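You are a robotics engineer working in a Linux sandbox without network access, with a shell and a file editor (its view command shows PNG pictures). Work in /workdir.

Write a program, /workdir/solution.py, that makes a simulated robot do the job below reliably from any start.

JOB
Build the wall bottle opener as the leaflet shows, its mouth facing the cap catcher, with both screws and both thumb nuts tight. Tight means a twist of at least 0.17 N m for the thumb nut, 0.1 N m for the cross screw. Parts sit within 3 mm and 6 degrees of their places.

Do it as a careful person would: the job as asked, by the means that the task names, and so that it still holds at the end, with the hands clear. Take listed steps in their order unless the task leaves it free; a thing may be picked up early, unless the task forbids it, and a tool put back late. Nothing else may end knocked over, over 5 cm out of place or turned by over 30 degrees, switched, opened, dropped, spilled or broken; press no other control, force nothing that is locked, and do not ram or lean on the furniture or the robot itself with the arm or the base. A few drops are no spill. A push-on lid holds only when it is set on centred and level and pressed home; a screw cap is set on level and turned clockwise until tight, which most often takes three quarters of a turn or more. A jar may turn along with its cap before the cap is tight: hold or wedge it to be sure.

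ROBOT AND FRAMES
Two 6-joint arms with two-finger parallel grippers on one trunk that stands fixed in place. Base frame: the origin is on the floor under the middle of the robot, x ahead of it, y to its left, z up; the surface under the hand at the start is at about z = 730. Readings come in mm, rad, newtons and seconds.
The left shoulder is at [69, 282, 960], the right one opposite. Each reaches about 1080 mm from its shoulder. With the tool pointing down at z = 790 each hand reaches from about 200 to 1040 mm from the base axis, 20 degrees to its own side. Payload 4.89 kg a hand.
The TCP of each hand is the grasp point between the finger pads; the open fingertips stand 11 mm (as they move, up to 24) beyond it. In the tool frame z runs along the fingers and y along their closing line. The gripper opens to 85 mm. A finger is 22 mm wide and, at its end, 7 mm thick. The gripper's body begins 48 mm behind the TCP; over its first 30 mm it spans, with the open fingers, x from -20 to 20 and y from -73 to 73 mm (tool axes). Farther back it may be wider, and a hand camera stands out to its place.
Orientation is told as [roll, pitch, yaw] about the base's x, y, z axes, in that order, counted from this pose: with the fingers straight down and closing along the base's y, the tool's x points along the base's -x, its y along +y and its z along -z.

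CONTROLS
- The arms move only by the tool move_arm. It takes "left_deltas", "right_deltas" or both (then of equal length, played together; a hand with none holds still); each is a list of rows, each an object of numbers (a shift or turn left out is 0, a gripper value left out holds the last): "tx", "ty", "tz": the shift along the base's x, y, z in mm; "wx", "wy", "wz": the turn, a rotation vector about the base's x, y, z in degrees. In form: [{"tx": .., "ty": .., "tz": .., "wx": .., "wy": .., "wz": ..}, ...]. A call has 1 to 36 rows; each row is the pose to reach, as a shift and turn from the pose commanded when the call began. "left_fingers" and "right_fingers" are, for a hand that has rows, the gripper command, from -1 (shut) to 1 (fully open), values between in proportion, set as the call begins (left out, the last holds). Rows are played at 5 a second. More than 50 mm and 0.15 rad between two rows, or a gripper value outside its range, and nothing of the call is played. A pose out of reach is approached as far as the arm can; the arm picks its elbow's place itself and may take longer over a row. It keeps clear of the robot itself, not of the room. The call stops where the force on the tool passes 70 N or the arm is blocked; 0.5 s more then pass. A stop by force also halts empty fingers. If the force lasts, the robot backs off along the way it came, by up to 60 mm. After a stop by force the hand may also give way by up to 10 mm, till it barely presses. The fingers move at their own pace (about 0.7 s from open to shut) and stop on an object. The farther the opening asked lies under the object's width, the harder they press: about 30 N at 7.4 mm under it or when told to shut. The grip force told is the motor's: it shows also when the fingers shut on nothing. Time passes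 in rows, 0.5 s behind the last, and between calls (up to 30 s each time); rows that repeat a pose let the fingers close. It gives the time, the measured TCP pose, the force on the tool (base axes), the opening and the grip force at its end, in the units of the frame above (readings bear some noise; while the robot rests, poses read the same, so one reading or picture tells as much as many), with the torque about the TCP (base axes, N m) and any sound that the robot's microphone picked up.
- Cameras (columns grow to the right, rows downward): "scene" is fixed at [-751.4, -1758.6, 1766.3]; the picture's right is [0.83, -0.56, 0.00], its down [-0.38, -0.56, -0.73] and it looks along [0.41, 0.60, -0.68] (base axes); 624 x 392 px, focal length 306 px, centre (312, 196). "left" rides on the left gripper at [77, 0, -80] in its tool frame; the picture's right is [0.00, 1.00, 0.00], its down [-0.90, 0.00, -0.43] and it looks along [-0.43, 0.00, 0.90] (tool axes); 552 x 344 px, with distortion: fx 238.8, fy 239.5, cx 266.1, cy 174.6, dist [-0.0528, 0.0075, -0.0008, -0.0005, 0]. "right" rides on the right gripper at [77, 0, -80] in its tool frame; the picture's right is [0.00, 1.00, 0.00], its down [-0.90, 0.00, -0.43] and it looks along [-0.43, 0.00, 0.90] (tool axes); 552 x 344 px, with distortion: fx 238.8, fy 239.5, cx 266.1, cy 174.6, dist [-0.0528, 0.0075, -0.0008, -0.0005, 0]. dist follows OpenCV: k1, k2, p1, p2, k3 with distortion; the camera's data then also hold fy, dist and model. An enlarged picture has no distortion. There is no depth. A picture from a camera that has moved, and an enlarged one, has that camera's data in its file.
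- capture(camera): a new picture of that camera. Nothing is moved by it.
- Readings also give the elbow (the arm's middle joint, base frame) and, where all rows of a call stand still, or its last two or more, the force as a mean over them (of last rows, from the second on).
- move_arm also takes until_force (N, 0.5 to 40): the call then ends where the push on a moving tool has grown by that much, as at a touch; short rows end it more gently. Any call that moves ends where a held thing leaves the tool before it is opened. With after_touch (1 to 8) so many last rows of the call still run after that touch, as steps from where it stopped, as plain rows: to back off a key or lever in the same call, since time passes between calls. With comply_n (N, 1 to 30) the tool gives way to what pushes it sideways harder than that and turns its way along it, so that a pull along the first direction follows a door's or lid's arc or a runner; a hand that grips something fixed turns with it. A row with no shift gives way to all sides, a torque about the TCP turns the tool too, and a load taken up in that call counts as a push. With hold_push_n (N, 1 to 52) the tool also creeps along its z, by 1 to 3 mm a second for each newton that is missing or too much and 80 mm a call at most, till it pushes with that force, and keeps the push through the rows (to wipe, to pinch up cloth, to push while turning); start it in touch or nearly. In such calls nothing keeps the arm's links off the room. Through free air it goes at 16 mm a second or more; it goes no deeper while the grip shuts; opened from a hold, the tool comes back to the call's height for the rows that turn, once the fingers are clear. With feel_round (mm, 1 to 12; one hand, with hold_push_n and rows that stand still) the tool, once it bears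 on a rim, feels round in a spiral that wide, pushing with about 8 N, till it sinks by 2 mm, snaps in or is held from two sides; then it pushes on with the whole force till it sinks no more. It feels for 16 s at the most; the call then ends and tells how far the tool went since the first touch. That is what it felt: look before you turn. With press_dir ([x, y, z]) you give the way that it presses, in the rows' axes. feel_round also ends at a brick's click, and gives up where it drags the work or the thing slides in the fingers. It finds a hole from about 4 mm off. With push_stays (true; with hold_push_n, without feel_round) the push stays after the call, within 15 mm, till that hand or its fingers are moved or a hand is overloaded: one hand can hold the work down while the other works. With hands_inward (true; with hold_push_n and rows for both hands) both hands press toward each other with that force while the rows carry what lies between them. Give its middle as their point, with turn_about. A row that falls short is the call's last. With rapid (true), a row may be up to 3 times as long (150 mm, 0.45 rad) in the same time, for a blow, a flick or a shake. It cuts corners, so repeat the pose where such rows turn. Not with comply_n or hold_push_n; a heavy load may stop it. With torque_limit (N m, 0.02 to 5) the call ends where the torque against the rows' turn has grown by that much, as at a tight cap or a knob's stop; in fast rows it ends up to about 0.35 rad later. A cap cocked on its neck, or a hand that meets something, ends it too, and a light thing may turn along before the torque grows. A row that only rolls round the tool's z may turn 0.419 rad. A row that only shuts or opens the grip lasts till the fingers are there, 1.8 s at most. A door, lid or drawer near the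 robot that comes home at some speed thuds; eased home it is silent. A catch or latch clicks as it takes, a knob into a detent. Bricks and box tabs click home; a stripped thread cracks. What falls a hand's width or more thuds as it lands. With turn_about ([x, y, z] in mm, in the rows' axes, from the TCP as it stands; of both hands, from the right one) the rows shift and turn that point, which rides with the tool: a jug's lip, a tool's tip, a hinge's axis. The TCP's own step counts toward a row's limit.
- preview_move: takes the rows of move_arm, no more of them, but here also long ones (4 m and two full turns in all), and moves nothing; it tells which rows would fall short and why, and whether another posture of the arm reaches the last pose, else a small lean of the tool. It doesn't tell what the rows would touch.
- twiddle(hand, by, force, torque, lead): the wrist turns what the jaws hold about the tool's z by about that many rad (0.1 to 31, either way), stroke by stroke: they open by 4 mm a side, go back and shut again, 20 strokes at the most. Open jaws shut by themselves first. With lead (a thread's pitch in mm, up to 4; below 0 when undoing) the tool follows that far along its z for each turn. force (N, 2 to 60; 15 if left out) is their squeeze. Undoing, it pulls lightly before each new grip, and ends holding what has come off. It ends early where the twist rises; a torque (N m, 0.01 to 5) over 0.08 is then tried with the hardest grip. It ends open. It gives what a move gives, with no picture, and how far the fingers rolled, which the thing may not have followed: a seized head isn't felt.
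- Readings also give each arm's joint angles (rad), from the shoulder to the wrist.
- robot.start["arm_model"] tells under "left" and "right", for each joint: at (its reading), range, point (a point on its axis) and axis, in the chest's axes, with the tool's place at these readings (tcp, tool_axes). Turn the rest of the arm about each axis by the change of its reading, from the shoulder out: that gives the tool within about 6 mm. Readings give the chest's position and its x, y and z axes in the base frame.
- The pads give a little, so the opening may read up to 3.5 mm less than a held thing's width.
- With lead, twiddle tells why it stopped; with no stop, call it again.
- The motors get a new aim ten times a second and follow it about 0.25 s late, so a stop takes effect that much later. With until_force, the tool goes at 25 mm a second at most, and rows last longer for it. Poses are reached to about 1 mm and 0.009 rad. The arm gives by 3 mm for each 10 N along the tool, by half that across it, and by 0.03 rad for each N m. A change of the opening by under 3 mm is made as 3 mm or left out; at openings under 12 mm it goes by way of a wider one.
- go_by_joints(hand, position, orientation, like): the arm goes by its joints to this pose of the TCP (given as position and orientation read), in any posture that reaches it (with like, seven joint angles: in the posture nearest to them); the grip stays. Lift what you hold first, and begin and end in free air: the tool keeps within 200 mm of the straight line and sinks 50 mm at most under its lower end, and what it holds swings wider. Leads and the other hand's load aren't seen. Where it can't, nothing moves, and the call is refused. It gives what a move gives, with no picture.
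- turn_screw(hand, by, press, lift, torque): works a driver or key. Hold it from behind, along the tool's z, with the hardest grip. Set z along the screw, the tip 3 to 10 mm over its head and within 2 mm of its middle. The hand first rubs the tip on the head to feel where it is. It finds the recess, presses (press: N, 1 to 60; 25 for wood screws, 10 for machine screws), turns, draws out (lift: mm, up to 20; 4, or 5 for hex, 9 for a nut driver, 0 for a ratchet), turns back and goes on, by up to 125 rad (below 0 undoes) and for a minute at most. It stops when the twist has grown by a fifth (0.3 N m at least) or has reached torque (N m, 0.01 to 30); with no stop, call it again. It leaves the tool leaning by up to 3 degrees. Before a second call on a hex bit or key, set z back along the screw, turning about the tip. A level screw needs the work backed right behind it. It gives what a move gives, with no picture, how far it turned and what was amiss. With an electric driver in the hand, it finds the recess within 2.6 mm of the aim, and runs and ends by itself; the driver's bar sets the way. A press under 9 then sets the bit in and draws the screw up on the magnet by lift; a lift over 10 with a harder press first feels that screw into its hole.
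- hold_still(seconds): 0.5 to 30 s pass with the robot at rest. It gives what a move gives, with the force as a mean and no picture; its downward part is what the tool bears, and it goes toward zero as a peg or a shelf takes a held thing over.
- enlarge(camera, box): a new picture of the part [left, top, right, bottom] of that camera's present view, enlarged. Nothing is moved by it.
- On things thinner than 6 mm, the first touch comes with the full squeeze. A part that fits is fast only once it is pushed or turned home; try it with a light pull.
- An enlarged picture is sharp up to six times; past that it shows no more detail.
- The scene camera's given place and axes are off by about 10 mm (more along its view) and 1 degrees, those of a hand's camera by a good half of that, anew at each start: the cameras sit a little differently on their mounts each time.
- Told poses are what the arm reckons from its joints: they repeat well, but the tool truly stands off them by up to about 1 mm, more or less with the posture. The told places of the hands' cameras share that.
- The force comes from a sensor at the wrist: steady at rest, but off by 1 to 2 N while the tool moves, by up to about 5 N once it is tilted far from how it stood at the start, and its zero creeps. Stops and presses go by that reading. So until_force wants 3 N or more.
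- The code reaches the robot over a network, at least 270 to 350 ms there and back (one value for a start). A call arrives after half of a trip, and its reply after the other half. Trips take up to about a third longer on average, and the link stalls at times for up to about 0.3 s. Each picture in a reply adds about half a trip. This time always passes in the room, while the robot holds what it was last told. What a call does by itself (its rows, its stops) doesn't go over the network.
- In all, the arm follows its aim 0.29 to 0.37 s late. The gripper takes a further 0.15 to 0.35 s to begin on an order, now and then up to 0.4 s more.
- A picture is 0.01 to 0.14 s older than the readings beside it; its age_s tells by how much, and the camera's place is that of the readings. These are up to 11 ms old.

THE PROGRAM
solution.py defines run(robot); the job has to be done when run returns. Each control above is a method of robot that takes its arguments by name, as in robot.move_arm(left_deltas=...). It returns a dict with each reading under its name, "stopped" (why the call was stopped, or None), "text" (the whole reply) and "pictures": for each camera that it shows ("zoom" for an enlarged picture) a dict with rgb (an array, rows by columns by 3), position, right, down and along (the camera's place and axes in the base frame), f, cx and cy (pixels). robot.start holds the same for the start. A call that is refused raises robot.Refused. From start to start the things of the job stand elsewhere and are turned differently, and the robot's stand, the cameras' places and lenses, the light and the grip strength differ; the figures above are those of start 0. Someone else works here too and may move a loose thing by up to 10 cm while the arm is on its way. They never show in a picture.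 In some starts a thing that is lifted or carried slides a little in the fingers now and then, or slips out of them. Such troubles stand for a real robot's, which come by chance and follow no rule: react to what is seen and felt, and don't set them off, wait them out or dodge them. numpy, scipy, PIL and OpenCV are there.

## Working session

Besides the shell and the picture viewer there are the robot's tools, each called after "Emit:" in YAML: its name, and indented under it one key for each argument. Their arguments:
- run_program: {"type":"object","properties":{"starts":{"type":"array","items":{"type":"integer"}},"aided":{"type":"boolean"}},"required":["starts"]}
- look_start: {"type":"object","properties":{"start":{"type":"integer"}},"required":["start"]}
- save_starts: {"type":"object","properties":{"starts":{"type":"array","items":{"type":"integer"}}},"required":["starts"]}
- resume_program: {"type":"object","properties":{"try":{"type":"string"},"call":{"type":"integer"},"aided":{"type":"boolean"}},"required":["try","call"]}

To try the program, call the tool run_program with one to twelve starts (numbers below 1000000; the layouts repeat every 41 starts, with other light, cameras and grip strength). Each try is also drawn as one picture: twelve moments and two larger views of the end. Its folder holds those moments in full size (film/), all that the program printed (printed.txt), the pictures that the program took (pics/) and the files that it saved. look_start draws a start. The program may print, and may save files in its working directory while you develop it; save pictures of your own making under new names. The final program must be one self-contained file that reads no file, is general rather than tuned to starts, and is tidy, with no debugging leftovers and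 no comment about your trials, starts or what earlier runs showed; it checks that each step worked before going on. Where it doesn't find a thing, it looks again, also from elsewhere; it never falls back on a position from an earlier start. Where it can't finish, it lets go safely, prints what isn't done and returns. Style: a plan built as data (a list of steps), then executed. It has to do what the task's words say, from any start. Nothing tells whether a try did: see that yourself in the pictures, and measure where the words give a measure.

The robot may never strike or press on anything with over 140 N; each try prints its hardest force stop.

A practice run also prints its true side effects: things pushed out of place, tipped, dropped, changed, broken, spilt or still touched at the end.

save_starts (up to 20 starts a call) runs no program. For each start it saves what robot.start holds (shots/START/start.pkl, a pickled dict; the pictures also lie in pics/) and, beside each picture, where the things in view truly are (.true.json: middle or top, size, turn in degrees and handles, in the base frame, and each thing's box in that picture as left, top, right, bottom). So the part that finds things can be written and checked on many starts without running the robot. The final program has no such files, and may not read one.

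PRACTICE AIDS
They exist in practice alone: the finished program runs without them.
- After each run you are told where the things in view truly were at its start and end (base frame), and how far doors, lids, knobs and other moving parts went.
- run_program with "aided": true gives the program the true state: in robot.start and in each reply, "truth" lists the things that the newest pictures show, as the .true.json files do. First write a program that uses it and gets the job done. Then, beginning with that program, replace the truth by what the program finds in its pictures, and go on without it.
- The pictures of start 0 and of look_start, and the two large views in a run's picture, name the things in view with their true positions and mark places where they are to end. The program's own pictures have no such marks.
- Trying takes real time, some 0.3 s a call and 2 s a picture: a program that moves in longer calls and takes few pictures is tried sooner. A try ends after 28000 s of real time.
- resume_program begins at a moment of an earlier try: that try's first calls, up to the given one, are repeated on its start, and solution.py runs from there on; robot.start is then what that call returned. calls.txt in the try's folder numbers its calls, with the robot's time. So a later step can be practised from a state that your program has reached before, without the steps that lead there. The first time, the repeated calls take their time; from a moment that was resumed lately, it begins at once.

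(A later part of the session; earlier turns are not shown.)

```bash
cd /workdir && sed -n 301,600p src/g_bench.py
```

```text
            starts += [(guess.pose, resting) for guess in guesses if (guess.rest is not None) == resting][:count]
        reaches = np.clip(kind.radius / 5, 2.5, 6) * vec(1, 0.7, 0.45, 0.3, 0.2) + 0.15

        def judge(start, resting, sweeps=()):
            slack = (4, 4, 0.5, 0, 0, 15) if resting else (4, 4, 4, 10, 10, 15)
            seen = self.fit(thing, views, slack, reaches, start, flat(*apply(start, kind.middle), yaw_of(start)), sweeps)
            T = shifted(seen.pose, Z * resting * (start[2, 3] - seen.pose[2, 3]))
            area, fill = search.cover(T, views)
            sunk = T[2, 3] + kind.lowest(T[:3, :3]) < TABLE - 2.5
            return seen.support + 0.5 * min(area / most, 1.2) + 0.07 * resting - sunk, seen.support, fill, T, resting

        found = [judge(*start) for start in starts]
        *_, T, resting = max(found, key=lambda entry: entry[0])
        sweeps = [slips(0, *reaches[0] * np.arange(1, 2 + kind.radius // 45)), slips(1, reaches[0])]
        found += [judge(spun(kind, T, 180), resting), judge(T, resting, sweeps)]
        _, support, fill, T, _ = max(found, key=lambda entry: entry[0])
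        DEV.recognised(self, thing, views, found, starts)  # DEV
        return support * (fill > 0.1 or support > 0.7), T

    def calibrate(self, hand, first):
        """Finds how the camera sits on its hand, from pictures of the board from several sides, and how far the hand
        stands off from the table's height or from where the first hand has seen the board."""
        board = self.board
        middle = board.middle * vec(1, 1, 0) + Z * (TABLE + 150)
        while not hand.reaches(pose(middle + Z * 90, tool_axes(hand.heading(middle))), 10):
            middle += 10 * unit((hand.base - middle) * vec(1, 1, 0))
        heading, views = hand.heading(middle), []
        for lift, yaw, lean in ((90, 0, 0), (0, -110, 0), (0, 0, 22), (0, 110, 0)):
            T = pose(middle + Z * lift - 2 * lean * along(heading), tool_axes(heading + yaw, lean, heading))
            self.travel(hand, T, MAX_OPENING)
            views.append(hand.look(apply(board.pose, Z * BOARD_TOP), 270))
        support, T, lens_error = 0, board.pose, pose()
        for attempt in range(60):
            x, y, yaw, *shift = DICE.normal(0, 5 * (attempt > 1), 6)
            for view in views:
                view.frame = view.tool @ CAMERA_MOUNT @ pose(lens_error[:3, 3] / 2 + shift)
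            seen = self.fit(board, views, (6, 6, 1.5, 0, 0, 5), (10, 8, 6, 4, 3, 2, 2, 1.5, 1, 0.7, 0.7),
                            T @ flat(x, y, TABLE - T[2, 3], yaw / 3 + 180 * (first and attempt % 4 == 1)),
                            lens_slack=(6, 6, 9, 0.7, 0.7, 0.7))
            if seen.support > support:
                support, T, lens_error = seen.support, seen.pose, inv(views[0].tool @ CAMERA_MOUNT) @ views[0].frame
            if support > 0.9:
                break
        offset = Z * (T[2, 3] - TABLE) if first else T[:3, 3] - board.pose[:3, 3]
        DEV.log("lens", hand.side, support, attempt + 1, lens_error[:3, 3], rotvec_of(lens_error[:3, :3]), offset)  # DEV
        if support < 0.8 or np.linalg.norm(offset) > 6:
            raise Setback("the board is not where it was seen")
        hand.lens_error, hand.offset = lens_error, hand.offset + offset
        hand.pose, hand.aim, board.pose = shifted(hand.pose, -offset), shifted(hand.aim, -offset), shifted(T, -offset)

    # Taking and putting down

    def free_spots(self, kind, count=2):
        """Places on the table that both hands reach and that have the most room round them."""
        room = cv2.distanceTransform((self.relief().heights <= TABLE).astype(np.uint8), cv2.DIST_L2, 3)
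        spots = [(room[tuple((vec(x, y) - MAP_CORNER).astype(int))], vec(x, y))
                 for x in range(500, 801, 20) for y in range(-340, 341, 20)]
        chosen = []
        for _, p in sorted(spots, key=lambda s: 0.1 * np.linalg.norm(s[1] - (600, 0)) - min(s[0], kind.radius + 100)):
            if len(chosen) < count and all(np.linalg.norm(p - q) > 160 for q in chosen):
                chosen.append(p)
        return chosen

    def stops(self, kind):
        """Poses in which a thing can be let go on the table, each with the pose in which it then lies."""
        stops = []
        for spot in self.free_spots(kind):
            for tilt, rest in [(rest, rest) for rest in kind.rests] + [(tilt, kind.rests[0]) for tilt in kind.topples]:
                for heading in [0] if kind.spins(tilt) else range(0, 360, 45):
                    T = kind.lying(turn(Z * heading) @ turn(tilt), *spot)
                    stops.append((T, T if tilt is rest else kind.lying(turn(Z * heading) @ turn(rest), *spot)))
        relief = self.relief()
        return [stop for stop in stops if relief.at(apply(stop[0], kind.skin), 8).max() <= TABLE] or stops

    def take(self, hand, thing, grip, tool):
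        """Picks a thing up with the tool at this pose, after a last look at it from just above."""
        kind, relief, way = thing.kind, self.relief(thing), way_in(tool)
        heights = np.arange(25, 200, 3)
        height = heights[np.argmax(self.lift_for(hand, shifted(tool, -np.outer(heights, way)), self.relief(), MAX_OPENING) <= 0)]
        self.shunned.append(tool)
        self.travel(hand, shifted(tool, -way * height), MAX_OPENING)
        seen = self.fit(thing, [hand.look(thing.middle, 2 * kind.radius + 16)], (3, 3, 0.2, 0, 0, 5), (4, 2.5, 1.5, 1, 0.6))
        DEV.seen("last look", thing, seen)  # DEV
        if seen.count > 15 and seen.support < 0.3 or np.linalg.norm(apply(seen.pose, kind.middle) - thing.middle) > 5:
            raise Setback(f"the {kind.name} is not where it was seen")
        change = shifted(seen.pose, Z * (thing.pose[2, 3] - seen.pose[2, 3])) @ inv(thing.pose)
        thing.pose, tool = change @ thing.pose, change @ tool
        opening = next((grip.width + spare for spare in (14, 10)
                        if relief.room(hand, tool[None], grip.width, grip.width + spare, margin=3)[0] > 0), grip.width + 6)
        above = shifted(tool, -way * height)
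        hand.follow(hand.between(hand.aim, above) + [above] * 3, opening)
        hand.settle(shifted(tool, -way * (height - 10)))
        if hand.feel(way * (way @ (tool[:3, 3] - hand.pose[:3, 3])), force=5, step=5):
            if way @ (tool[:3, 3] - hand.pose[:3, 3]) > 3:
                raise Setback(f"the fingers met something above the {kind.name}")
            hand.move(shifted(hand.aim, -way))
        self.grasp(hand, thing, grip)
        self.shunned.pop()
        thing.home = thing.pose if thing.home is None else thing.home
        hand.move(shifted(hand.aim, Z * 25), step=10)
        self.check_load(hand)

    def grasp(self, hand, thing, grip):
        """Shuts the fingers, which centre the thing between them."""
        before = hand.opening
        hand.fingers(0)
        DEV.log("grasp", thing.kind.name, hand.side, "opening", hand.opening, "of", grip.width, "force", hand.force)  # DEV
        if abs(hand.opening + 0.5 - grip.width) > min(3.2, grip.width / 3):
            hand.fingers(before)
            raise Setback(f"the fingers missed the {thing.kind.name}")
        held = inv(hand.pose) @ thing.pose
        ideal = min((inv(twin @ grip.tool) for twin in thing.kind.twins), key=lambda T: gap(T, held)[1])
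        pinched = apply(inv(ideal), vec(0, 0, fingertip(grip.width) - 6))
        R = swing(held[:3, :3] @ ideal[1, :3], Y) @ held[:3, :3]
        hand.load = Load(thing, grip, pose(apply(held, pinched) * vec(1, 0, 1) - R @ pinched, R))
        thing.place = None

    def check_grip(self, hand):
        """Makes sure that the hand still has its load."""
        if hand.opening < 2:
            hand.lose()
        if hand.opening < hand.load.grip.width - 5:
            raise Setback(f"the {hand.load.thing.kind.name} has twisted in the fingers")
        self.update()

    def check_load(self, hand):
        """Finds how the load sits in the fingers, where it may have slid."""
        self.check_grip(hand)
        load, kind = hand.load, hand.load.thing.kind
        views, pads = [hand.look(load.thing.middle, 2 * kind.radius + 10)], hand.pads
        seen = self.fit(load.thing, views, (0.5, 0.5, 0.3, 0.5, 1, 0.5), (1, 0.7, 0.5, 0.5), about=pads)
        slides = [(0, 0, 0)] + [(*(2 * along(a))[:2], angle) for a in (0, 90, 180, 270) for angle in (-8, 8)]
        for x, z, angle in slides + [(0, 0, angle) for angle in (-18, 18, -30, 30)] + [(x, 0, 0) for x in (-6, 6, -11, 11)]:
            start = pads @ pose((x, 0, z), turn(Y * angle)) @ inv(pads) @ load.thing.pose
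            other = self.fit(load.thing, views, (2, 0.5, 2, 0.7, 4, 0.7), (3, 2, 1.5, 1, 0.6, 0.5), start, pads)
            better = other.support > seen.support + (0.15 if x or angle else 0.08) and other.count > 0.7 * seen.count
            seen = other if better else seen
            if seen.support > 0.55:
                break
        before = load.held  # DEV
        load.held = inv(hand.pose) @ seen.pose
        DEV.loaded(hand, seen, before)  # DEV
        self.update()

    def face(self, hand, poses, hardness=1.0):
        """Chooses the pose to which the load is best brought in its present grip, and the way round; None if there is none."""
        load, relief = hand.load, self.relief()
        grip = Grip(inv(load.held), load.grip.width, 0, True)
        options = [(*holds(relief, hand, T, load.thing.kind, [grip], hardness, leeway=2), T) for T in poses]
        costs, tools, T = min(options, key=lambda option: option[0][0])
        if np.isinf(costs[0]):
            return None
        load.held = inv(tools[0]) @ T
        return T

    def let_go(self, hand, spare=8.0):
        load, hand.load = hand.load, None
        load.thing.pose = hand.pose @ load.held
        hand.fingers(load.grip.width + spare)
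        hand.move(shifted(hand.aim, -35 * way_in(hand.aim)), step=12)

    def lay(self, hand, wanted=None):
        """Puts the load down on the table: at the pose that is wanted if it can, or else wherever it can."""
        kind = hand.load.thing.kind
        T = None if wanted is None else self.face(hand, [wanted])
        T = self.face(hand, [T for T, _ in self.stops(kind)]) if T is None else T
        if T is None:
            T = kind.lying(tool_axes(hand.heading(MEETING)) @ hand.load.held[:3, :3], *self.free_spots(kind)[0])
        self.travel(hand, shifted(T @ inv(hand.load.held), Z * 24))
        hand.feel(-Z * 29, force=3.5, step=4)
        self.let_go(hand)

    def shove(self, thing, anchors, distance, hands=None):
        """Draws a thing nearer, by one of some points on it, with the fingertips behind it."""
        reliefs = self.relief(), self.relief(thing)
        (cost, start, shift), hand = min(((rake(*reliefs, hand, thing, anchor, distance), hand) for anchor in anchors
                                          for hand in hands or self.hands), key=lambda option: option[0][0])
        if np.isinf(cost):
            raise Setback(f"there is no way to take the {thing.kind.name}")
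        DEV.log("shove", thing.kind.name, hand.side, cost, start[:3, 3], shift)  # DEV
        thing.home = thing.pose if thing.home is None else thing.home
        self.travel(hand, shifted(start, Z * 40), 0)
        if hand.feel(-Z * 40, force=4, step=5):
            hand.move(shifted(hand.aim, Z * 1.5))
        hand.feel(shift, force=14, step=5)
        thing.pose = shifted(thing.pose, (hand.pose[:3, 3] - start[:3, 3] - 5 * unit(shift)) * vec(1, 1, 0))
        hand.move(shifted(hand.aim, -4 * unit(shift)))
        hand.move(shifted(hand.aim, Z * 40), step=12)

    def fetch(self, thing, finish, goals=()):
        """Takes a thing up in a grip that suits its job, laying it down on the way if need be, and tells with which hand.
        Finish gives the job's costs for a relief. If the thing turns out to be at one of the goals, it is left there."""
        kind = thing.kind
        for _ in range(7):
            self.inspect(thing, goals)
            if any(sits_at(kind, thing.pose, goal) for goal in goals):
                return None
            relief, stops = self.relief(thing), self.stops(kind)
            leg = next_leg(relief, self.hands, thing, finish(relief), stops, self.shunned)
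            blocker = self.blocker(thing, leg is None)
            DEV.leg(thing, leg, blocker)  # DEV
            if blocker:
                self.move_aside(blocker)
            elif leg is None:
                axis = np.eye(3)[np.ptp(kind.corners, axis=0).argmax()]
                self.shove(thing, apply(thing.pose, kind.middle + np.outer((0, -0.7, 0.7), axis) * kind.radius), 40)
            else:
                self.take(leg.hand, thing, leg.grip, leg.tool)
                if leg.stop is None:
                    return leg.hand
                self.lay(leg.hand, leg.stop)
        raise Setback(f"the {kind.name} would not come into a good grip")

    def blocker(self, thing, stuck):
        """A loose part that lies on a thing or, if the hands are stuck, one that keeps them from it."""
        top = Relief([thing])
        loose = [other for other in self.standing(thing) if other.kind.grips and other.place is None]
        for other in loose:
            if other.middle[2] > top.at(other.middle) > TABLE + 1:
                return other
        for other in loose if stuck else ():
            if (np.linalg.norm(other.middle - thing.middle) < other.kind.radius + thing.kind.radius + 60 and self.can_take(other)
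                    and self.can_take(thing, other) and not self.can_take(thing)):
                return other
        return None

    def can_take(self, thing, *without):
        return np.isfinite(hold_costs(self.relief(thing, *without), self.hands, thing.pose, thing.kind)[0]).any()

    def move_aside(self, thing):
        spot = thing.kind.lying(turn(thing.kind.rests[0]), *self.free_spots(thing.kind)[0])
        self.lay(self.fetch(thing, lambda relief: hold_costs(relief, self.hands, spot, thing.kind)[0]), spot)

    def hold_out(self, giver, grips):
        """Holds a load out to the other hand, which looks at it from the side. Tells in which of some grips that hand is to
        take it, and the pose of its tool in the load's frame."""
        taker, load = giver.mate, giver.load
        thing, lengthwise = load.thing, 2 if load.grip in DRIVER_BUTT else 0
        for _ in range(3):
            options = []
            for grip, on_thing in ((grip, twin @ grip.tool) for grip in grips for twin in thing.kind.twins):
                facing = load.held @ on_thing
                down, across = unit(Z + facing[:3, 2]), unit(facing[:3, 2] - Z)
                R = np.column_stack([giver.sign * Y, -Z, -giver.sign * X]) @ np.array([across, down, np.cross(across, down)])
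                giving = pose(MEETING, R)
                taking = giving @ facing
                if giver.reaches(giving) and taker.reaches(taking) and abs(facing[2, 2]) < 0.35:
                    options.append((max(abs(giver.roll(giving)), abs(taker.roll(taking))), giving, grip, on_thing))
            if not options:
                break
            _, giving, grip, on_thing = min(options, key=lambda option: option[0])
            self.travel(giver, giving)
            self.watch(giver, apply(giving @ load.held, thing.kind.middle))
            seen = self.fit(thing, [taker.look(thing.middle, 2 * thing.kind.radius + 20)], (2, 1.5, 2, 0.7, 3, 0.7),
                            about=giver.pads, enough=0.6,
                            sweeps=[slips(4, 3, 6), slips(lengthwise, 5, 10, 15), slips(4, *range(4, 50, 4))])
            DEV.seen("side look", thing, seen)  # DEV
            if seen.support < 0.3:
                break
            swung, load.held = gap(seen.pose, thing.pose)[1], inv(giver.pose) @ seen.pose
            if swung < 15:
                self.update()
                return grip, on_thing
        raise Setback(f"the hands cannot pass the {thing.kind.name}")

    def hand_over(self, giver, grips):
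        """Passes a load in mid air to the other hand, in one of some grips, with the hands leaning toward each other."""
        taker, thing, back = giver.mate, giver.load.thing, pose(-Z * 85)
        grip, on_thing = self.hold_out(giver, grips)
        self.cross(taker, thing.pose @ on_thing @ back, MAX_OPENING)
        try:
            taker.move(thing.pose @ on_thing @ pose(-Z * 20), step=15)
            view = taker.look(thing.middle, 1.5 * thing.kind.radius)
            seen = self.fit(thing, [view], (1, 1, 0.3, 0.2, 0.2, 0.2), (4, 3, 2, 1, 0.7), about=taker.pose @ pose(Z * 35))
            DEV.seen("hand-over", thing, seen)  # DEV
            taking = (seen.pose if seen.support > 0.3 else thing.pose) @ on_thing
            taker.move(taking, grip.width + 20, step=6)
            thing.pose = taking @ inv(on_thing)
            self.grasp(taker, thing, grip)
            giver.load = None
        finally:
            idle = taker if giver.load else giver
            idle.fingers(MAX_OPENING)
            idle.move(idle.aim @ back, step=20)
            self.park(idle)
        return taker
```

```bash
cd /workdir && cat src/h_jobs.py src/i_run.py
```

```text
# ---------------------------------------------------------------------------------------------------------------------
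# The jobs
# ---------------------------------------------------------------------------------------------------------------------

SCREW_TORQUE, NUT_TORQUE = 0.18, 0.25
SCREW_TRAVEL, NUT_TRAVEL = 6.2, STUD_TOP - SLAT_TOP


@dataclass
class Recess:
    """An opening that a part's foot has to enter: the height of its rim over the part's place, the foot's half sizes, the
    tilts that put one corner ahead along x and y, the height at which the part counts as in, and the corners that may lead."""
    rim: float
    half: tuple
    tilts: tuple
    inside: float = 0.0
    corners: tuple = ((1, 1), (1, -1), (-1, 1), (-1, -1))


@dataclass(eq=False)
class Step:
    """What to do and how to tell that it is done. For a part: its place in the board's frame, the recesses that it
    enters, and how far above its place it may stand till it is screwed down. The work can go on without a step that is
    not vital."""
    text: str
    do: object
    done: object
    kind: Kind = None
    place: np.ndarray = None
    recesses: tuple = ()
    travel: float = 0.0
    vital: bool = True

    def goals(self, bench):
        return [shifted(bench.board.pose @ self.place, Z * h) for h in np.linspace(self.travel, 0, 4 if self.travel else 1)]


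def survey(bench, _):
    """Finds the board, sets both cameras right by it, and then finds everything else."""
    def add(kind, needed=True):
        thing = Thing(kind, pose(MEETING), lost=True)
        bench.spot(thing, views)
        if needed or not thing.lost:
            bench.things.append(thing)
        return thing

    bench.things = []
    views = bench.overview()
    if add(BOARD).lost:
        raise Setback("the backboard is not to be seen")
    add(LEAFLET, needed=False)
    for hand in bench.hands[::-1]:
        bench.calibrate(hand, first=hand is bench.hands[-1])
    for view in views:
        view.mount()
    bench.things = [bench.board]
    add(LEAFLET, needed=False)
    rack = add(RACK, needed=False)
    for kind in (SIDE, SIDE, BOTTOM) if rack.lost else ():
        add(kind)
    if not rack.lost:
        bench.things += panels_in(bench, rack, views)
    for kind in (NUT_BOARD, SCREW_BLOCK):
        add(kind, needed=False)
    for kind in (OPENER, SLAT, SLAT, NUT, NUT):
        add(kind)
    bench.inspect(add(DRIVER))
    for kind in (SCREW, SCREW):
        add(kind)
    bench.surveyed = True
    DEV.surveyed(bench)  # DEV


def panels_in(bench, rack, views):
    """The three panels in their rack; the bottom is the one that best fits the smaller outline."""
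    slots = [rack.pose @ pose((x, 0, RACK_FLOOR)) for x in (-RACK_PITCH, 0, RACK_PITCH)]
    fits = [[bench.fit(Thing(kind, T), views, (2, 2, 0, 0, 0, 2)) for kind in (SIDE, BOTTOM)] for T in slots]
    odd = np.argmax([bottom.support - side.support for side, bottom in fits])
    return [Thing(BOTTOM, bottom.pose) if i == odd else Thing(SIDE, side.pose) for i, (side, bottom) in enumerate(fits)]


def driving_pose(hand, tip):
    """The tool's pose with the driver upright and its tip at a point."""
    return pose(tip + Z * DRIVER_BUTT[0].tool[2, 3], tool_axes(hand.heading(tip)))


def driving_spare(bench, hand):
    """How much reach a hand has to spare with the driver over the screws."""
    poses = np.array([driving_pose(hand, apply(bench.board.pose, (POCKET_X, y, 50))) for y in both(SCREW_Y)])
    return next((spare for spare in range(40, -100, -2) if hand.reaches(poses, spare).all()), -100)


def draw_board_near(bench, point, distance):
    """Draws a point of the board toward the hand that is nearer to it."""
    bench.inspect(bench.board)
    hand = min(bench.hands, key=lambda hand: np.linalg.norm(apply(bench.board.pose, point) - hand.base))
    bench.shove(bench.board, apply(bench.board.pose, [point + X * x for x in (0, -25, 25, -50, 50)]), distance, [hand])
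    bench.inspect(bench.board)


def see_board(bench, views):
    start = shifted(bench.board.pose, Z * (TABLE - bench.board.pose[2, 3]))
    seen = bench.fit(bench.board, views, (5, 5, 0.3, 0, 0, 3), start=start, about=start, enough=0.72,
                     sweeps=[slips(1, 3, 6, 12), slips(0, 3, 6, 12, 18, 24), slips(5, 2, 4) + slips(1, 3)])
    DEV.seen("board", bench.board, seen)  # DEV
    if seen.support > 0.45:
        bench.board.pose = seen.pose
    return seen.support > 0.45


def sight(bench, hand, place, T):
    """Brings the load to a pose over its place, and there finds the board and the load afresh."""
    for _ in range(4):
        tool = bench.board.pose @ place @ T @ inv(hand.load.held)
        there = gap(tool, hand.aim)[0] < 75
        if there:
            hand.move(tool, step=12 if gap(tool, hand.aim)[0] > 30 else 6)
        else:
            bench.travel(hand, shifted(tool, Z * np.clip(STUD_TOP + 12 - (place @ T)[2, 3], 15, 62)))
        if not see_board(bench, [hand.look(apply(bench.board.pose, place[:3, 3]), 200)]):
            bench.inspect(bench.board)
        elif there:
            return bench.check_load(hand)
        else:
            bench.check_load(hand)
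    raise Setback("the board is not where it was seen")


def aim_at(bench, hand, place, rim):
    sight(bench, hand, place, pose(Z * (rim + 10)))
    hand.settle(bench.board.pose @ place @ pose(Z * (rim + 4)) @ inv(hand.load.held))


def over(bench, hand, place):
    """The load's pose, counted from its place."""
    return inv(bench.board.pose @ place) @ hand.pose @ hand.load.held


def back_off(bench, hand, place, height):
    hand.move(shifted(hand.pose, Z * max(height - over(bench, hand, place)[2, 3], 3)), step=6)


def corner_first(bench, hand, place, recess, choice):
    """Lowers one corner of the load into a recess, pushes it sideways into the recess's corner and levels the load.
    Tells whether the hand had the room and the reach for that."""
    margin, dipped = 1.8, recess.rim - 1.8

    def tilted(signs, share, outward, height):
        corner = vec(*(signs * recess.half), 0)
        R = turn(share * vec(-signs[1] * recess.tilts[1], signs[0] * recess.tilts[0], 0))
        return pose(corner + vec(*(outward * signs * np.sign(recess.tilts)), height), R) @ pose(-corner)

    def tools(*poses):
        return np.array([bench.board.pose @ place @ T @ inv(hand.load.held) for T in poses])

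    def ease_of(signs):
        ends = tools(tilted(signs, 1, 0, recess.rim + 75), tilted(signs, 1, 0, dipped))
        room = bench.relief().room(hand, ends, hand.opening, hand.opening).min()
        return 100 * (hand.reaches(ends).all() and room > 1) + 10 * hand.reaches(ends, 20).all() - ends[0, 2, 2] + min(room, 10) / 10

    corners = [signs for signs in sorted(vec(*recess.corners), key=ease_of, reverse=True) if ease_of(signs) > 100]
    if not corners:
        return False
    signs = corners[choice % len(corners)]
    sight(bench, hand, place, tilted(signs, 1, -margin, recess.rim + 9))
    path = [tilted(signs, 1, -margin, dipped + h) for h in (7, 4, 2, 0.5, 0, 0)]
    path += [tilted(signs, 1, margin * s, dipped) for s in (-0.5, 0, 0.5, 1, 1)]
    path += [tilted(signs, 1 - s, margin, dipped - s * min(recess.rim / 3, 3)) for s in np.linspace(0.125, 1, 8)]
    path += [tilted(signs, 0, margin * s, recess.inside + h) for s, h in ((0.8, 0), (0.4, -1.5), (0, -1.5), (0, -1.5))]
    hand.play(list(tools(*path)), pressing=True, until_force=25)
    return True


def press_in(bench, hand, place, recess):
    """Gets the load into a close recess, by turns corner first and straight down, till it is seen to be in all round."""
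    foot = corners_of(block(*map(both, recess.half), (0, 0)))

    def is_in():
        if over(bench, hand, place)[2, 3] < recess.inside + 3:
            bench.check_load(hand)
        highest = apply(over(bench, hand, place), foot)[:, 2].max() - recess.inside
        DEV.log("press_in", hand.load.thing.kind.name, recess.rim, attempt, "highest", highest, "at", over(bench, hand, place)[:3, 3], "force", hand.force)  # DEV
        return highest < max(2.0, (recess.rim - recess.inside) / 2)

    for attempt in range(10):
        if attempt % 2 or not corner_first(bench, hand, place, recess, attempt // 2):
            aim_at(bench, hand, place, recess.rim)
            hand.feel(-Z * (recess.rim - recess.inside + 6.5), 4, step=1.5)
        if is_in():
            return
        hand.wiggle(1.5 + 0.5 * (attempt // 2 % 3), 0.8)
        hand.feel(-Z * (over(bench, hand, place)[2, 3] - recess.inside + 2.5), 4, step=1.5)
        if is_in():
            return
        back_off(bench, hand, place, recess.rim + 9)
    raise Setback(f"the {hand.load.thing.kind.name} would not go in")


def lower(bench, hand, place, rim, twist=0.0):
    """Lowers the load from over the rim of a hole or the top of a stud, and wiggles it till it is down."""
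    for _ in range(3):
        aim_at(bench, hand, place, rim)
        for width in (1.2, 1.8, 2.4, None):
            hand.feel(-Z * (over(bench, hand, place)[2, 3] + 3.5), 4, step=2.5)
            DEV.log("lower", hand.load.thing.kind.name, "at", over(bench, hand, place)[:3, 3], "force", hand.force)  # DEV
            if over(bench, hand, place)[2, 3] < 1.8:
                return
            if width:
                hand.wiggle(width, twist)
        back_off(bench, hand, place, rim + 10)
    raise Setback(f"the {hand.load.thing.kind.name} would not go in")


def pick(bench, step):
    """Takes up a part for a step and tells with which hand; None if the part is found to be in its place."""
    put_driver_down(bench)
    kind = step.kind
    thing = min((t for t in bench.all(kind) if t.place is None), key=lambda t: (not t.lost, t.home is None, t.middle[0]))

    def finish(relief):
        return hold_costs(relief, bench.hands, step.goals(bench)[0], kind, hardness=2)[0] + kind.unfit

    for _ in range(3):
        if np.isinf(finish(bench.relief(thing))).all():
            draw_board_near(bench, step.place[:3, 3], 18)
    goals = step.goals(bench)
    hand = bench.fetch(thing, finish, goals)
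    if hand is None:
        thing.place = shifted(step.place, Z * step.travel)
    elif bench.face(hand, goals[:1], hardness=2) is None:
        raise Setback(f"the {kind.name} sits badly in the fingers")
    return hand


def confirm(bench, step, thing):
    """Looks whether a part is in its place, and tells how far above it; if it is not, the part counts as loose again."""
    bench.update()
    place, thing.place = thing.place, None
    views = bench.look_at(thing.middle, 2 * thing.kind.radius + 70)
    if not views:
        raise Setback(f"no hand can look at the {thing.kind.name}")
    if see_board(bench, views):
        bench.align(views)
    goals, reaches = step.goals(bench), (2, 1.5, 1, 0.6) if thing.kind.turned else (4, 3, 2, 1, 0.7)
    seen = max((bench.fit(thing, views, (2, 2, 2, 4, 4, 4), reaches, T) for T in goals), key=lambda f: f.support)
    DEV.confirmed(bench, thing, seen, goals)  # DEV
    thing.pose = seen.pose
    if seen.support < 0.3 or not any(sits_at(thing.kind, seen.pose, goal) for goal in goals):
        raise Setback(f"the {thing.kind.name} is not in its place")
    thing.place = place
    return (apply(seen.pose, thing.kind.middle) - apply(goals[-1], thing.kind.middle))[2]


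def leave(bench, step, hand):
    thing = hand.load.thing
    bench.let_go(hand, 7)
    thing.place = shifted(step.place, Z * step.travel)
    confirm(bench, step, thing)


def is_fitted(bench, step):
    return bench.fitted(step.kind, step.place) is not None


def is_tight(bench, step):
    return is_fitted(bench, step) and bench.fitted(step.kind, step.place).tight


def seat_part(bench, step):
    hand = pick(bench, step)
    if hand:
        for recess in step.recesses:
            press_in(bench, hand, step.place, recess)
        leave(bench, step, hand)


def lay_slat(bench, step):
    hand = pick(bench, step)
    if hand:
        lower(bench, hand, step.place, STUD_TOP - NOTCH_FLOOR, twist=1.0)
        leave(bench, step, hand)


def set_screw(bench, step):
    hand = pick(bench, step)
    if hand:
        lower(bench, hand, shifted(step.place, Z * step.travel), FLANGE + 0.5)
        leave(bench, step, hand)


def take_driver(bench):
    """Gets the driver into the fingers, from behind, of a hand that reaches the screws. The other hand gives it that way,
    holding it by its collar."""
    if not bench.holder(DRIVER):
        for least in (8, 2, 2, None):
            spares = np.array([[driving_spare(bench, hand.mate)] for hand in bench.hands])
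            if least and spares.max() < least:
                draw_board_near(bench, X * POCKET_X, min(18 - spares.max(), 35))
        costs = np.where(spares >= 0, np.maximum(24 - spares, 0) / 4, np.inf) + DRIVER.unfit
        bench.hand_over(bench.fetch(bench.all(DRIVER)[0], lambda _: costs), DRIVER_BUTT)
    return bench.holder(DRIVER)


def put_driver_down(bench):
    hand = bench.holder(DRIVER)
    if hand:
        home = hand.load.thing.home
        costs, _ = holds(bench.relief(), hand.mate, home, DRIVER, DRIVER_COLLAR)
        grips = [grip for grip, cost in zip(DRIVER_COLLAR, costs) if cost <= costs.min() + 0.3]
        bench.lay(bench.hand_over(hand, grips), home)
        bench.inspect(bench.all(DRIVER)[0])


def driver_is_back(bench, _):
    return not bench.holder(DRIVER) and all(
        driver.home is None or not driver.lost and angle_between(driver.pose[:3, 2], driver.home[:3, 2]) < 20
        and np.linalg.norm(driver.middle - apply(driver.home, DRIVER.middle)) < 25 for driver in bench.all(DRIVER))


def return_driver(bench, step):
    driver = bench.all(DRIVER)[0]
    put_driver_down(bench)
    if not driver_is_back(bench, step):
        hand = bench.fetch(driver, lambda relief: hold_costs(relief, bench.hands, driver.home, DRIVER)[0], [driver.home])
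        if hand:
            bench.lay(hand, driver.home)
            bench.inspect(driver)


def find_tip(bench, hand, point):
    """Finds how the driver sits in the hand that has it over the board: by that hand's camera, which cannot tell how it
    leans toward itself, and by the other hand's camera from the side."""
    watcher, driver = hand.mate, hand.load.thing
    bench.watch(hand, point + Z * 70)
    wide, side = watcher.look(bench.board.middle - Z * 20, 260), watcher.look(apply(driver.pose, Z * 60), 140)
    bench.align([wide])
    side.frame = wide.frame
    views = [hand.look(apply(driver.pose, Z * 20), 70), side]
    rough = bench.fit(driver, views, (1.5, 0.7, 2, 1, 1.5, 0), (3, 2, 1.5, 1, 0.7), about=hand.pads,
                      sweeps=[slips(3, 1.5, 3, 4.5), slips(4, 1.5, 3, 4.5, 6), slips(2, 4, 8, 12)], enough=0.75)
    seen = bench.fit(driver, views, (0.5, 0.3, 0.5, 0.5, 0.5, 0), (2, 1.5, 1, 0.6), rough.pose, hand.pads,
                     shape=SHAFT_SHAPE, sweeps=[slips(3, 0.8), slips(4, 0.8)], enough=0.75)
    DEV.tip(hand, rough, seen)  # DEV
    if max(rough.support, seen.support) < 0.35:
        raise Setback("the screwdriver's tip is not to be seen")
    hand.load.held = inv(hand.pose) @ seen.pose


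def poise(bench, hand, point):
    """Brings the driver's tip to a point in the board's frame, with the tool upright."""
    def tool(lift):
        tip = apply(bench.board.pose, point + Z * lift)
        R = tool_axes(hand.heading(tip))
        return pose(tip - R @ hand.load.held[:3, 3], R)

    for _ in range(3):
        if gap(tool(24), hand.aim)[0] > 30:
            bench.travel(hand, tool(24))
        else:
            hand.move(tool(24))
        if see_board(bench, [hand.look(apply(bench.board.pose, point), 200)]):
            find_tip(bench, hand, apply(bench.board.pose, point))
            hand.move(tool(24))
            hand.move(tool(5), step=8)
            return hand.settle(tool(0))
        bench.inspect(bench.board)
    raise Setback("the board is not where it was seen")


def drive_screw(bench, step):
    """Turns a screw till it twists back and the driver's tip is as low as the head of a screw that is home."""
    screw, hand, idle = bench.fitted(SCREW, step.place), take_driver(bench), 0
    for _ in range(10):
        to_go = screw.place[2, 3] - step.place[2, 3]
        poise(bench, hand, apply(step.place, Z * (SCREW_LENGTH + 7 + to_go * 0.8)))
        askew = np.linalg.norm((hand.load.held[:3, 3] - Z * DRIVER_BUTT[0].tool[2, 3]) / (1, 1, 2))
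        if askew > (6 if idle else 11):
            bench.hand_over(bench.hand_over(hand, DRIVER_COLLAR[:2]), DRIVER_BUTT)
            continue
        reply = hand.use("turn_screw", by=80, press=10, lift=4, torque=SCREW_TORQUE)
        DEV.log("turn_screw", "tip", over(bench, hand, step.place)[:3, 3], "held", hand.load.held[:3, 3], DEV.said(reply))  # DEV
        screw.tight = "twist" in (reply["stopped"] or "") and -1 < over(bench, hand, step.place)[2, 3] - SCREW_LENGTH < 7.3
        screw.place = shifted(step.place, Z * (0 if screw.tight else max(to_go - reply["turned"] / (2 * np.pi), 0)))
        hand.move(shifted(hand.aim, Z * 24), step=8)
        if screw.tight:
            return
        idle = idle + 1 if reply["turned"] < 2 else 0
        if idle == 3:
            break
    put_driver_down(bench)
    confirm(bench, step, screw)
    raise Setback("the screw would not go tight")


def offer_nut(bench, hand, step):
    """Sets the nut that is held on the top of its stud."""
    aim_at(bench, hand, step.place, step.travel)
    held = hand.load.held
    if np.hypot(*apply(held, NUT.middle)[:2]) > 2 or angle_between(held[:3, 2], -Z) > 5:
        raise Setback("the thumb nut sits badly in the fingers")
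    hand.feel(-Z * 9, 3.5, step=2)
    DEV.log("nut at", over(bench, hand, step.place)[:3, 3], "held", held[:3, 3], angle_between(held[:3, 2], -Z))  # DEV
    hand.load.thing.place, hand.load = shifted(step.place, Z * step.travel), None


def reach_for_nut(bench, step):
    """Brings a hand's open fingers round a nut that is on its stud."""
    nut = bench.fitted(NUT, step.place)
    place = shifted(step.place, Z * max(confirm(bench, step, nut), 0))
    costs, tools = hold_costs(bench.relief(nut), bench.hands, bench.board.pose @ place, NUT)
    h, g = np.unravel_index((costs + NUT.unfit).argmin(), costs.shape)
    hand, on_board = bench.hands[h], inv(bench.board.pose) @ tools[h, g]
    bench.travel(hand, shifted(tools[h, g], Z * 35), 40)
    see_board(bench, [hand.look(nut.middle, 200)])
    hand.settle(shifted(bench.board.pose @ on_board, Z * 16))
    hand.feel(-Z * 16)
    return hand


def fit_nut(bench, step):
    hand = None if is_fitted(bench, step) else pick(bench, step)
    if hand:
        offer_nut(bench, hand, step)
    else:
        hand = reach_for_nut(bench, step)
    for _ in range(5):
        reply = hand.use("twiddle", by=25, lead=1.0, torque=NUT_TORQUE)
        DEV.log("twiddle", hand.opening, DEV.said(reply))  # DEV
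        if reply["stopped"] or hand.opening < 25:
            break
    hand.fingers(40)
    hand.move(shifted(hand.aim, Z * 35), step=12)
    nut = bench.fitted(NUT, step.place)
    height = confirm(bench, step, nut)
    if height > 2 or "torque" not in (reply["stopped"] or ""):
        raise Setback("the thumb nut is not tight")
    nut.place, nut.tight = step.place, True


# ---------------------------------------------------------------------------------------------------------------------
# The plan
# ---------------------------------------------------------------------------------------------------------------------

TRIES = 8
SCREW_PLACES = [flat(POCKET_X, y, POCKET_FLOOR + FLANGE - SCREW_SHANK) for y in both(SCREW_Y)]
POCKET = Recess(BOARD_TOP - POCKET_FLOOR, (26, 40), (3, 2.5))
SIDE_GROOVE = Recess(BOARD_TOP - GROOVE_FLOOR, (5, 52), (13, 2.5))
BETWEEN_SIDES = Recess(NOTCH_FLOOR - GROOVE_FLOOR, (5, 46.5), (0, 3), inside=40)
BOTTOM_GROOVE = Recess(BOARD_TOP - GROOVE_FLOOR, (5, 46.5), (13, 0), corners=((1, 1), (1, -1)))


def pair(text, do, done, kind, places, *more, **named):
    return [Step(text.format(which), do, done, kind, place, *more, **named) for which, place in zip(("first", "second"), places)]


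PLAN = [
    Step("look over the table", survey, lambda bench, _: bench.surveyed),
    Step("seat the opener in its pocket", seat_part, is_fitted, OPENER, flat(POCKET_X, 0, POCKET_FLOOR), (POCKET,)),
    *pair("set the {} screw in its hole", set_screw, is_fitted, SCREW, SCREW_PLACES, travel=SCREW_TRAVEL),
    *pair("drive the {} screw tight", drive_screw, is_tight, SCREW, SCREW_PLACES, travel=SCREW_TRAVEL),
    Step("put the screwdriver back", return_driver, driver_is_back, vital=False),
    *pair("stand the {} side panel in its groove", seat_part, is_fitted, SIDE,
          [flat(SIDE_X, y, GROOVE_FLOOR, 90) for y in both(SIDE_Y)], (SIDE_GROOVE,)),
    Step("stand the bottom panel in its groove", seat_part, is_fitted, BOTTOM, flat(BOTTOM_X, 0, GROOVE_FLOOR),
         (BETWEEN_SIDES, BOTTOM_GROOVE)),
    *pair("lay the {} slat over its stud", lay_slat, is_fitted, SLAT, [flat(x, 0, NOTCH_FLOOR) for x in STUDS_X]),
    *pair("run the {} thumb nut tight", fit_nut, is_tight, NUT, [flat(x, 0, SLAT_TOP) for x in STUDS_X], travel=NUT_TRAVEL,
          vital=False),
]


def free_hands(bench, keep_driver=True):
    """Lays aside what a setback has left in the hands, but for a driver that is ready for work."""
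    for hand in bench.hands:
        if hand.load and not (keep_driver and hand.load.grip in DRIVER_BUTT):
            bench.lay(hand)


def stand_clear(bench):
    """Empties the hands, as gently as still works, and moves them out of the way."""
    for gently in (True, True, False, False):
        with suppress(Setback, bench.robot.Refused):
            free_hands(bench, keep_driver=gently)
            put_driver_down(bench)
            for hand in bench.hands:
                bench.park(hand)
            return


def run(robot):
    """Always takes the first step that is not done, so that what has come undone is done again."""
    bench, tries = Bench(robot), Counter()
    while True:
        step = next((step for step in PLAN if (step.vital or tries[step] < TRIES) and not step.done(bench, step)), None)
        if step is None or tries[step] == TRIES:
            break
        tries[step] += 1
        DEV.step(bench, step)  # DEV
        try:
            free_hands(bench)
            step.do(bench, step)
        except (Setback, robot.Refused) as trouble:
            print(f"Could not {step.text}: {trouble}.")
            DEV.trouble(trouble)  # DEV
        except Exception as trouble:  # DEV
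            DEV.trouble(trouble, True)  # DEV
    stand_clear(bench)
    undone = [step.text for step in PLAN if not step.done(bench, step)]
    print("Not done: " + "; ".join(undone) + "." if undone else "The bottle opener is built.")
    DEV.end(bench)  # DEV
```

```bash
cd /workdir && cat dev/devtools.py dev/replay.py dev/tload.py dev/build.sh dev/lg.sh
```

```text
class Dev:
    """Development only."""
    NAMES = {'oak backboard': BOARD, 'cast opener': OPENER, 'notched catcher side': SIDE, 'catcher bottom': BOTTOM, 'front slat': SLAT, 'cross screw': SCREW,
             'thumb nut': NUT, 'cross screwdriver': DRIVER, 'panel rack': RACK, 'screw block': SCREW_BLOCK, 'nut board': NUT_BOARD, 'wall opener leaflet': LEAFLET}

    def __init__(self):
        import time
        np.set_printoptions(precision=2, suppress=True, linewidth=250)
        self.truth, self.latest, self.n, self.t, self.calls, self.lines = {}, [], 0, 0, 0, open('log.txt', 'w')
        self.data, self.clock = open('data.pkl', 'wb'), time.process_time

    def dump(self, **k):
        import pickle
        pickle.dump(k, self.data); self.data.flush()

    def log(self, *a):
        print(f'[{self.t:.0f}s v{self.n}]', *[round(float(v), 2) if isinstance(v, (float, np.floating)) else v for v in a], file=self.lines, flush=True)

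    def call(self, hand, options, reply):
        self.t = reply['time']
        sound = [l for l in reply['text'].split('\n') if 'sound' in l or 'heard' in l or 'microphone' in l]
        if reply['stopped'] and ('until_force' not in options or 'left the tool' in reply['stopped']) or sound:
            self.log('CALL', hand.side, {k: v for k, v in options.items() if 'deltas' not in k}, reply['stopped'], sound, 'at', hand.pose[:3, 3])

    def short(self, hand, path):
        T = path[-1]
        middle, ahead, link = hand.wrist(T)
        rows = [dict(zip(("tx", "ty", "tz", "wx", "wy", "wz"), map(float, np.r_[T[:3, 3] - hand.aim[:3, 3], rotvec_of(T[:3, :3] @ hand.aim[:3, :3].T)])))]
        self.log('SHORT', hand.side, 'goal', T[:3, 3], T[:3, 2], 'at', hand.pose[:3, 3], 'force', hand.force, 'wrist', middle, 'joints', np.array(hand.reply.get(hand.side + '_joint angles', [])),
                 hand.robot.preview_move(**{hand.side + '_deltas': rows})['text'][:200])

    def picture(self, hand, reply):
        self.note(reply)
        self.n += 1
        self.dump(what='view', n=self.n, pic={k: v for k, v in reply['pictures']['zoom'].items() if k != 'rgb'}, lens=hand.lens_error, opening=hand.opening,
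                  side=hand.side, pose=hand.pose, offset=hand.offset, colour=hand.table_colour, truth=reply.get('truth'))

    def note(self, reply):
        self.latest = reply.get('truth') or []
        for t in self.latest:
            for k in [k for k in self.truth if k[0] == t['name'] and np.linalg.norm(np.subtract(k[1], t['centre'])) < 8]:
                del self.truth[k]
            self.truth[t['name'], tuple(t['centre'])] = t

    def error(self, kind, T, pool=None):
        ts = [t for t in (self.latest if pool is None else pool) if self.NAMES.get(t['name']) is kind]
        if not ts:
            return ''
        m = apply(T, kind.middle)
        t = min(ts, key=lambda t: np.linalg.norm(m - t['centre']))
        yaw = heading_of(T[:3, 2]) + 180 if kind in (SCREW, DRIVER) else yaw_of(T)
        return f"err {np.round(m - t['centre'], 1)} yaw {wrap(yaw - t['yaw'], 360 if kind in (BOARD, OPENER, SCREW, DRIVER) else 180):.0f} tilt {angle_between(T[:3, 2], Z):.0f}/{t['tilt']}"

    def fit(self, thing, views, start, result):
        self.dump(what='fit', n=self.n, kind=thing.kind.name, pose=result.pose, start=start, support=result.support, count=result.count, views=len(views))

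    def loaded(self, hand, seen, before):
        k = hand.load.thing.kind
        self.log('  load', k.name, 'support', seen.support, seen.count, 'slid', apply(hand.load.held, k.middle) - apply(before, k.middle),
                 rotvec_of(hand.load.held[:3, :3] @ before[:3, :3].T), self.error(k, seen.pose))
        self.dump(what='best', n=self.n, kind=k.name, pose=seen.pose)

    def tip(self, hand, rough, seen):
        held = inv(hand.pose) @ seen.pose
        self.log('  tip support', rough.support, seen.support, 'held', held[:3, 3], 'rough', (inv(hand.pose) @ rough.pose)[:3, 3], 'was', hand.load.held[:3, 3])
        self.dump(what='best', n=self.n, kind=DRIVER.name, pose=seen.pose, was=hand.pose @ hand.load.held, pads=hand.pads)

    def seen(self, tag, thing, seen):
        self.log('  ' + tag, thing.kind.name, 'support', seen.support, seen.count, 'moved', apply(seen.pose, thing.kind.middle) - thing.middle, self.error(thing.kind, seen.pose))
        self.dump(what='best', n=self.n, kind=thing.kind.name, pose=seen.pose)

    def recognised(self, bench, thing, views, found, starts):
        best = max(found, key=lambda e: e[0])
        self.log('recognised', thing.kind.name, views[0].hand.side, 'support', best[1], 'fill', best[2], 'at', apply(best[3], thing.kind.middle).round(), self.error(thing.kind, best[3]),
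                 'scores', np.array([f[0] for f in found]))
        self.dump(what='best', n=self.n, kind=thing.kind.name, pose=best[3])
        self.dump(what='state', n=self.n, index=bench.things.index(thing), rough=starts[0][0], things=[(t.kind.name, t.pose, t.place, t.lost) for t in bench.things])

    def surveyed(self, bench):
        for t in bench.things:
            self.log('  survey', t.kind.name, 'LOST' * t.lost, t.middle.round(), self.error(t.kind, t.pose, list(self.truth.values())))
        self.dump(what='state', n=self.n, things=[(t.kind.name, t.pose, t.place, t.lost) for t in bench.things])

    def confirmed(self, bench, thing, seen, goals):
        k = thing.kind
        T = nearest_twin(k, seen.pose, goals[-1])
        self.log('confirm', k.name, 'support', seen.support, seen.count, 'off', apply(seen.pose, k.middle) - apply(T, k.middle), rotvec_of(seen.pose[:3, :3] @ T[:3, :3].T), self.error(k, seen.pose))
        self.dump(what='best', n=self.n, kind=k.name, pose=seen.pose)

    def said(self, reply):
        self.t = reply['time']
        skip = ('time', 'left_', 'right_', 'chest', 'truth', 'left joints', 'right joints', '- ', 'stopped')
        return repr(reply['stopped']) + ' | ' + ' '.join(l for l in reply['text'].split('\n') if not l.startswith(skip))[:300]

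    def leg(self, thing, leg, blocker):
        if blocker:
            return self.log('leg', thing.kind.name, 'BLOCKED by', blocker.kind.name)
        if leg is None:
            return self.log('leg', thing.kind.name, 'NONE')
        self.log('leg', thing.kind.name, leg.hand.side, 'grip', thing.kind.grips.index(leg.grip), 'last' if leg.stop is None else 'stop at %s' % leg.stop[:3, 3].round(),
                 'lean', round(angle_between(leg.tool[:3, 2], -Z)))

    def step(self, bench, step):
        self.log('STEP', step.text, 'cpu', round(self.clock()))

    def trouble(self, trouble, bug=False):
        import traceback
        where = ' < '.join(f'{f.name}:{f.lineno}' for f in traceback.extract_tb(trouble.__traceback__)[:0:-1])
        self.log('BUG' if bug else 'SETBACK', repr(trouble)[:300], where)
        if bug:
            print('BUG', repr(trouble)[:200], where)

    def end(self, bench):
        self.log('END', 'cpu', round(self.clock()))

    def things(self):
        out = []
        for t in self.truth.values():
            c, k = vec(*t['centre']), self.NAMES.get(t['name'])
            if k is LEAFLET:
                out.append(Thing(LEAFLET, flat(c[0] - 96.5, c[1], TABLE)))
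            elif k:
                tilt = Y * t['tilt'] if k is NUT else k.rests[0]
                R = turn(Z * (t['yaw'] + 180 * (k in (SCREW, DRIVER)))) @ turn(tilt)
                T = k.lying(R, c[0], c[1], 738 if k in (SIDE, BOTTOM) else TABLE)
                lift = c[2] - apply(T, k.middle)[2]
                out.append(Thing(k, shifted(T, Z * lift * (k in (NUT, SCREW) and lift > 4))))
        return out


DEV = Dev()
"""Helpers to rebuild the bench at a moment of a try."""
__name__='x'
import sys
args=sys.argv[1:]; sys.argv=['x']
exec(open('/workdir/dev/planall.py').read())
import re
rb=Rb(); rb.start=pickle.load(open('/workdir/shots/0/start.pkl','rb'))
DEV.log=lambda *a:None; DEV.dump=lambda **k:None
def runs_of(args): return [os.path.basename(d) for d in sorted(sum((glob.glob('/workdir/runs/'+a) for a in args),[]))]
def true_board(r,n):
    for k in (n,n-1,n+1,n-2):
        t=[t for t in (r.meta.get(k,{}).get('truth') or []) if t['name']=='oak backboard']
        if t: return flat(*t[0]['centre'][:2],TABLE,t[0]['yaw']),t[0]['tilt']
    return None,None
def bench_at(r,n):
    things,st=r.things(n); b=Bench(rb); b.things=things; b.state=st
    T,_=true_board(r,n)
    if T is not None: b.board.pose=T
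    b.update(); DEV.latest=r.meta[n]['truth'] or []
    return b
def lines(name,pattern):
    L=open(f'/workdir/runs/{name}/log.txt').read().split('\n')
    for i,l in enumerate(L):
        m=re.match(r'\[\d+s v(\d+)\]\s+'+pattern,l)
        if m: yield int(m[1]),m,L[i+1],l
exec(open('/workdir/dev/replay.py').read())
def clean(T): return pose(T[:3,3],Rotation.from_matrix(T[:3,:3]).as_matrix())
def cases(names):
    for name in names:
        r=Run(name)
        for n,m,nxt,l in lines(name,r'load (.*) support (\S+) (\d+)'):
            kind=KINDS[m[2]]; ts=[t for t in r.meta[n]['truth'] or [] if DEV.NAMES.get(t['name']) is kind]
            start=clean([x for x in r.get('fit',n) if x['kind']==kind.name][0]['start']); old=r.get('best',n)[0]['pose']
            if not ts: continue
            t=min(ts,key=lambda t:np.linalg.norm(apply(start,kind.middle)-t['centre']))
            if np.linalg.norm(apply(start,kind.middle)-t['centre'])>35: continue
            yield name,r,n,kind,start,old,t,float(m[3])
def error(kind,T,t):
    tilt=angle_between(T[:3,2],Z); d=abs(tilt-t['tilt']); d=min(d,abs(180-tilt-t['tilt'])) if kind in (BOTTOM,SLAT) else 0 if kind is DRIVER else d
    return np.linalg.norm(apply(T,kind.middle)-t['centre']),d
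def prepare(r,n,kind,start):
    b=bench_at(r,n); v=r.view(n); hand=next(h for h in b.hands if h.side==v.hand.side); hand.pose=v.tool; hand.opening=v.hand.opening; v.hand=hand if False else v.hand
    st=b.state; th=b.things[st['index']] if 'index' in st and b.things[st['index']].kind is kind else next((t for t in b.all(kind) if t.place is None),b.all(kind)[0])
    th.place=None; th.lost=False
    hand.load=Load(th,Grip(pose(),hand.opening+.3,0,True),inv(hand.pose)@start); v.hand=hand; hand.look=lambda *a:v
    return b,hand
if args and args[0]=='run':
    out={}
    for name,r,n,kind,start,old,t,sup in cases(runs_of(args[1:])):
        b,hand=prepare(r,n,kind,start); res={}; DEV.loaded=lambda hand,seen,before:res.update(s=seen); t0=time.time()
        try: b.check_load(hand); ok=''
        except Setback: ok='SB'
        eo,en=error(kind,old,t),error(kind,res['s'].pose,t); out.setdefault(kind.name,[]).append((sup,res['s'].support,*eo,*en,time.time()-t0))
        bad=lambda e:e[0]>(5 if kind is DRIVER else 2.9) or e[1]>5
        if bad(en) or ok or (bad(eo) and 0): print(kind.name,name[:3],name[9:],n,'old',sup,np.round(eo,1),'new',round(res['s'].support,2),res['s'].count,np.round(en,1),ok,flush=True)
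    for k,v in out.items():
        v=np.array(v); print(k,len(v),'sup',np.percentile(v[:,1],[2,10,50]),'old bad',((v[:,2]>2.9)|(v[:,3]>5)).sum(),'new bad',((v[:,4]>2.9)|(v[:,5]>5)).sum(),'t',v[:,6].mean().round(2))
#!/bin/bash
cd /workdir; cat src/*.py dev/devtools.py "$@" > solution.py; python3 -m py_compile solution.py
#!/bin/bash
# lg.sh RUN from to [width] : log lines between two times
awk -v a=$2 -v b=$3 '{t=substr($1,2)+0} t>=a && t<=b' /workdir/runs/$1/log.txt | grep -v "  survey" | sed -E 's/ scores \[.*//; s/\[ +/[/g; s/ +/ /g; s/ \]/]/g' | cut -c1-${4:-170}
```

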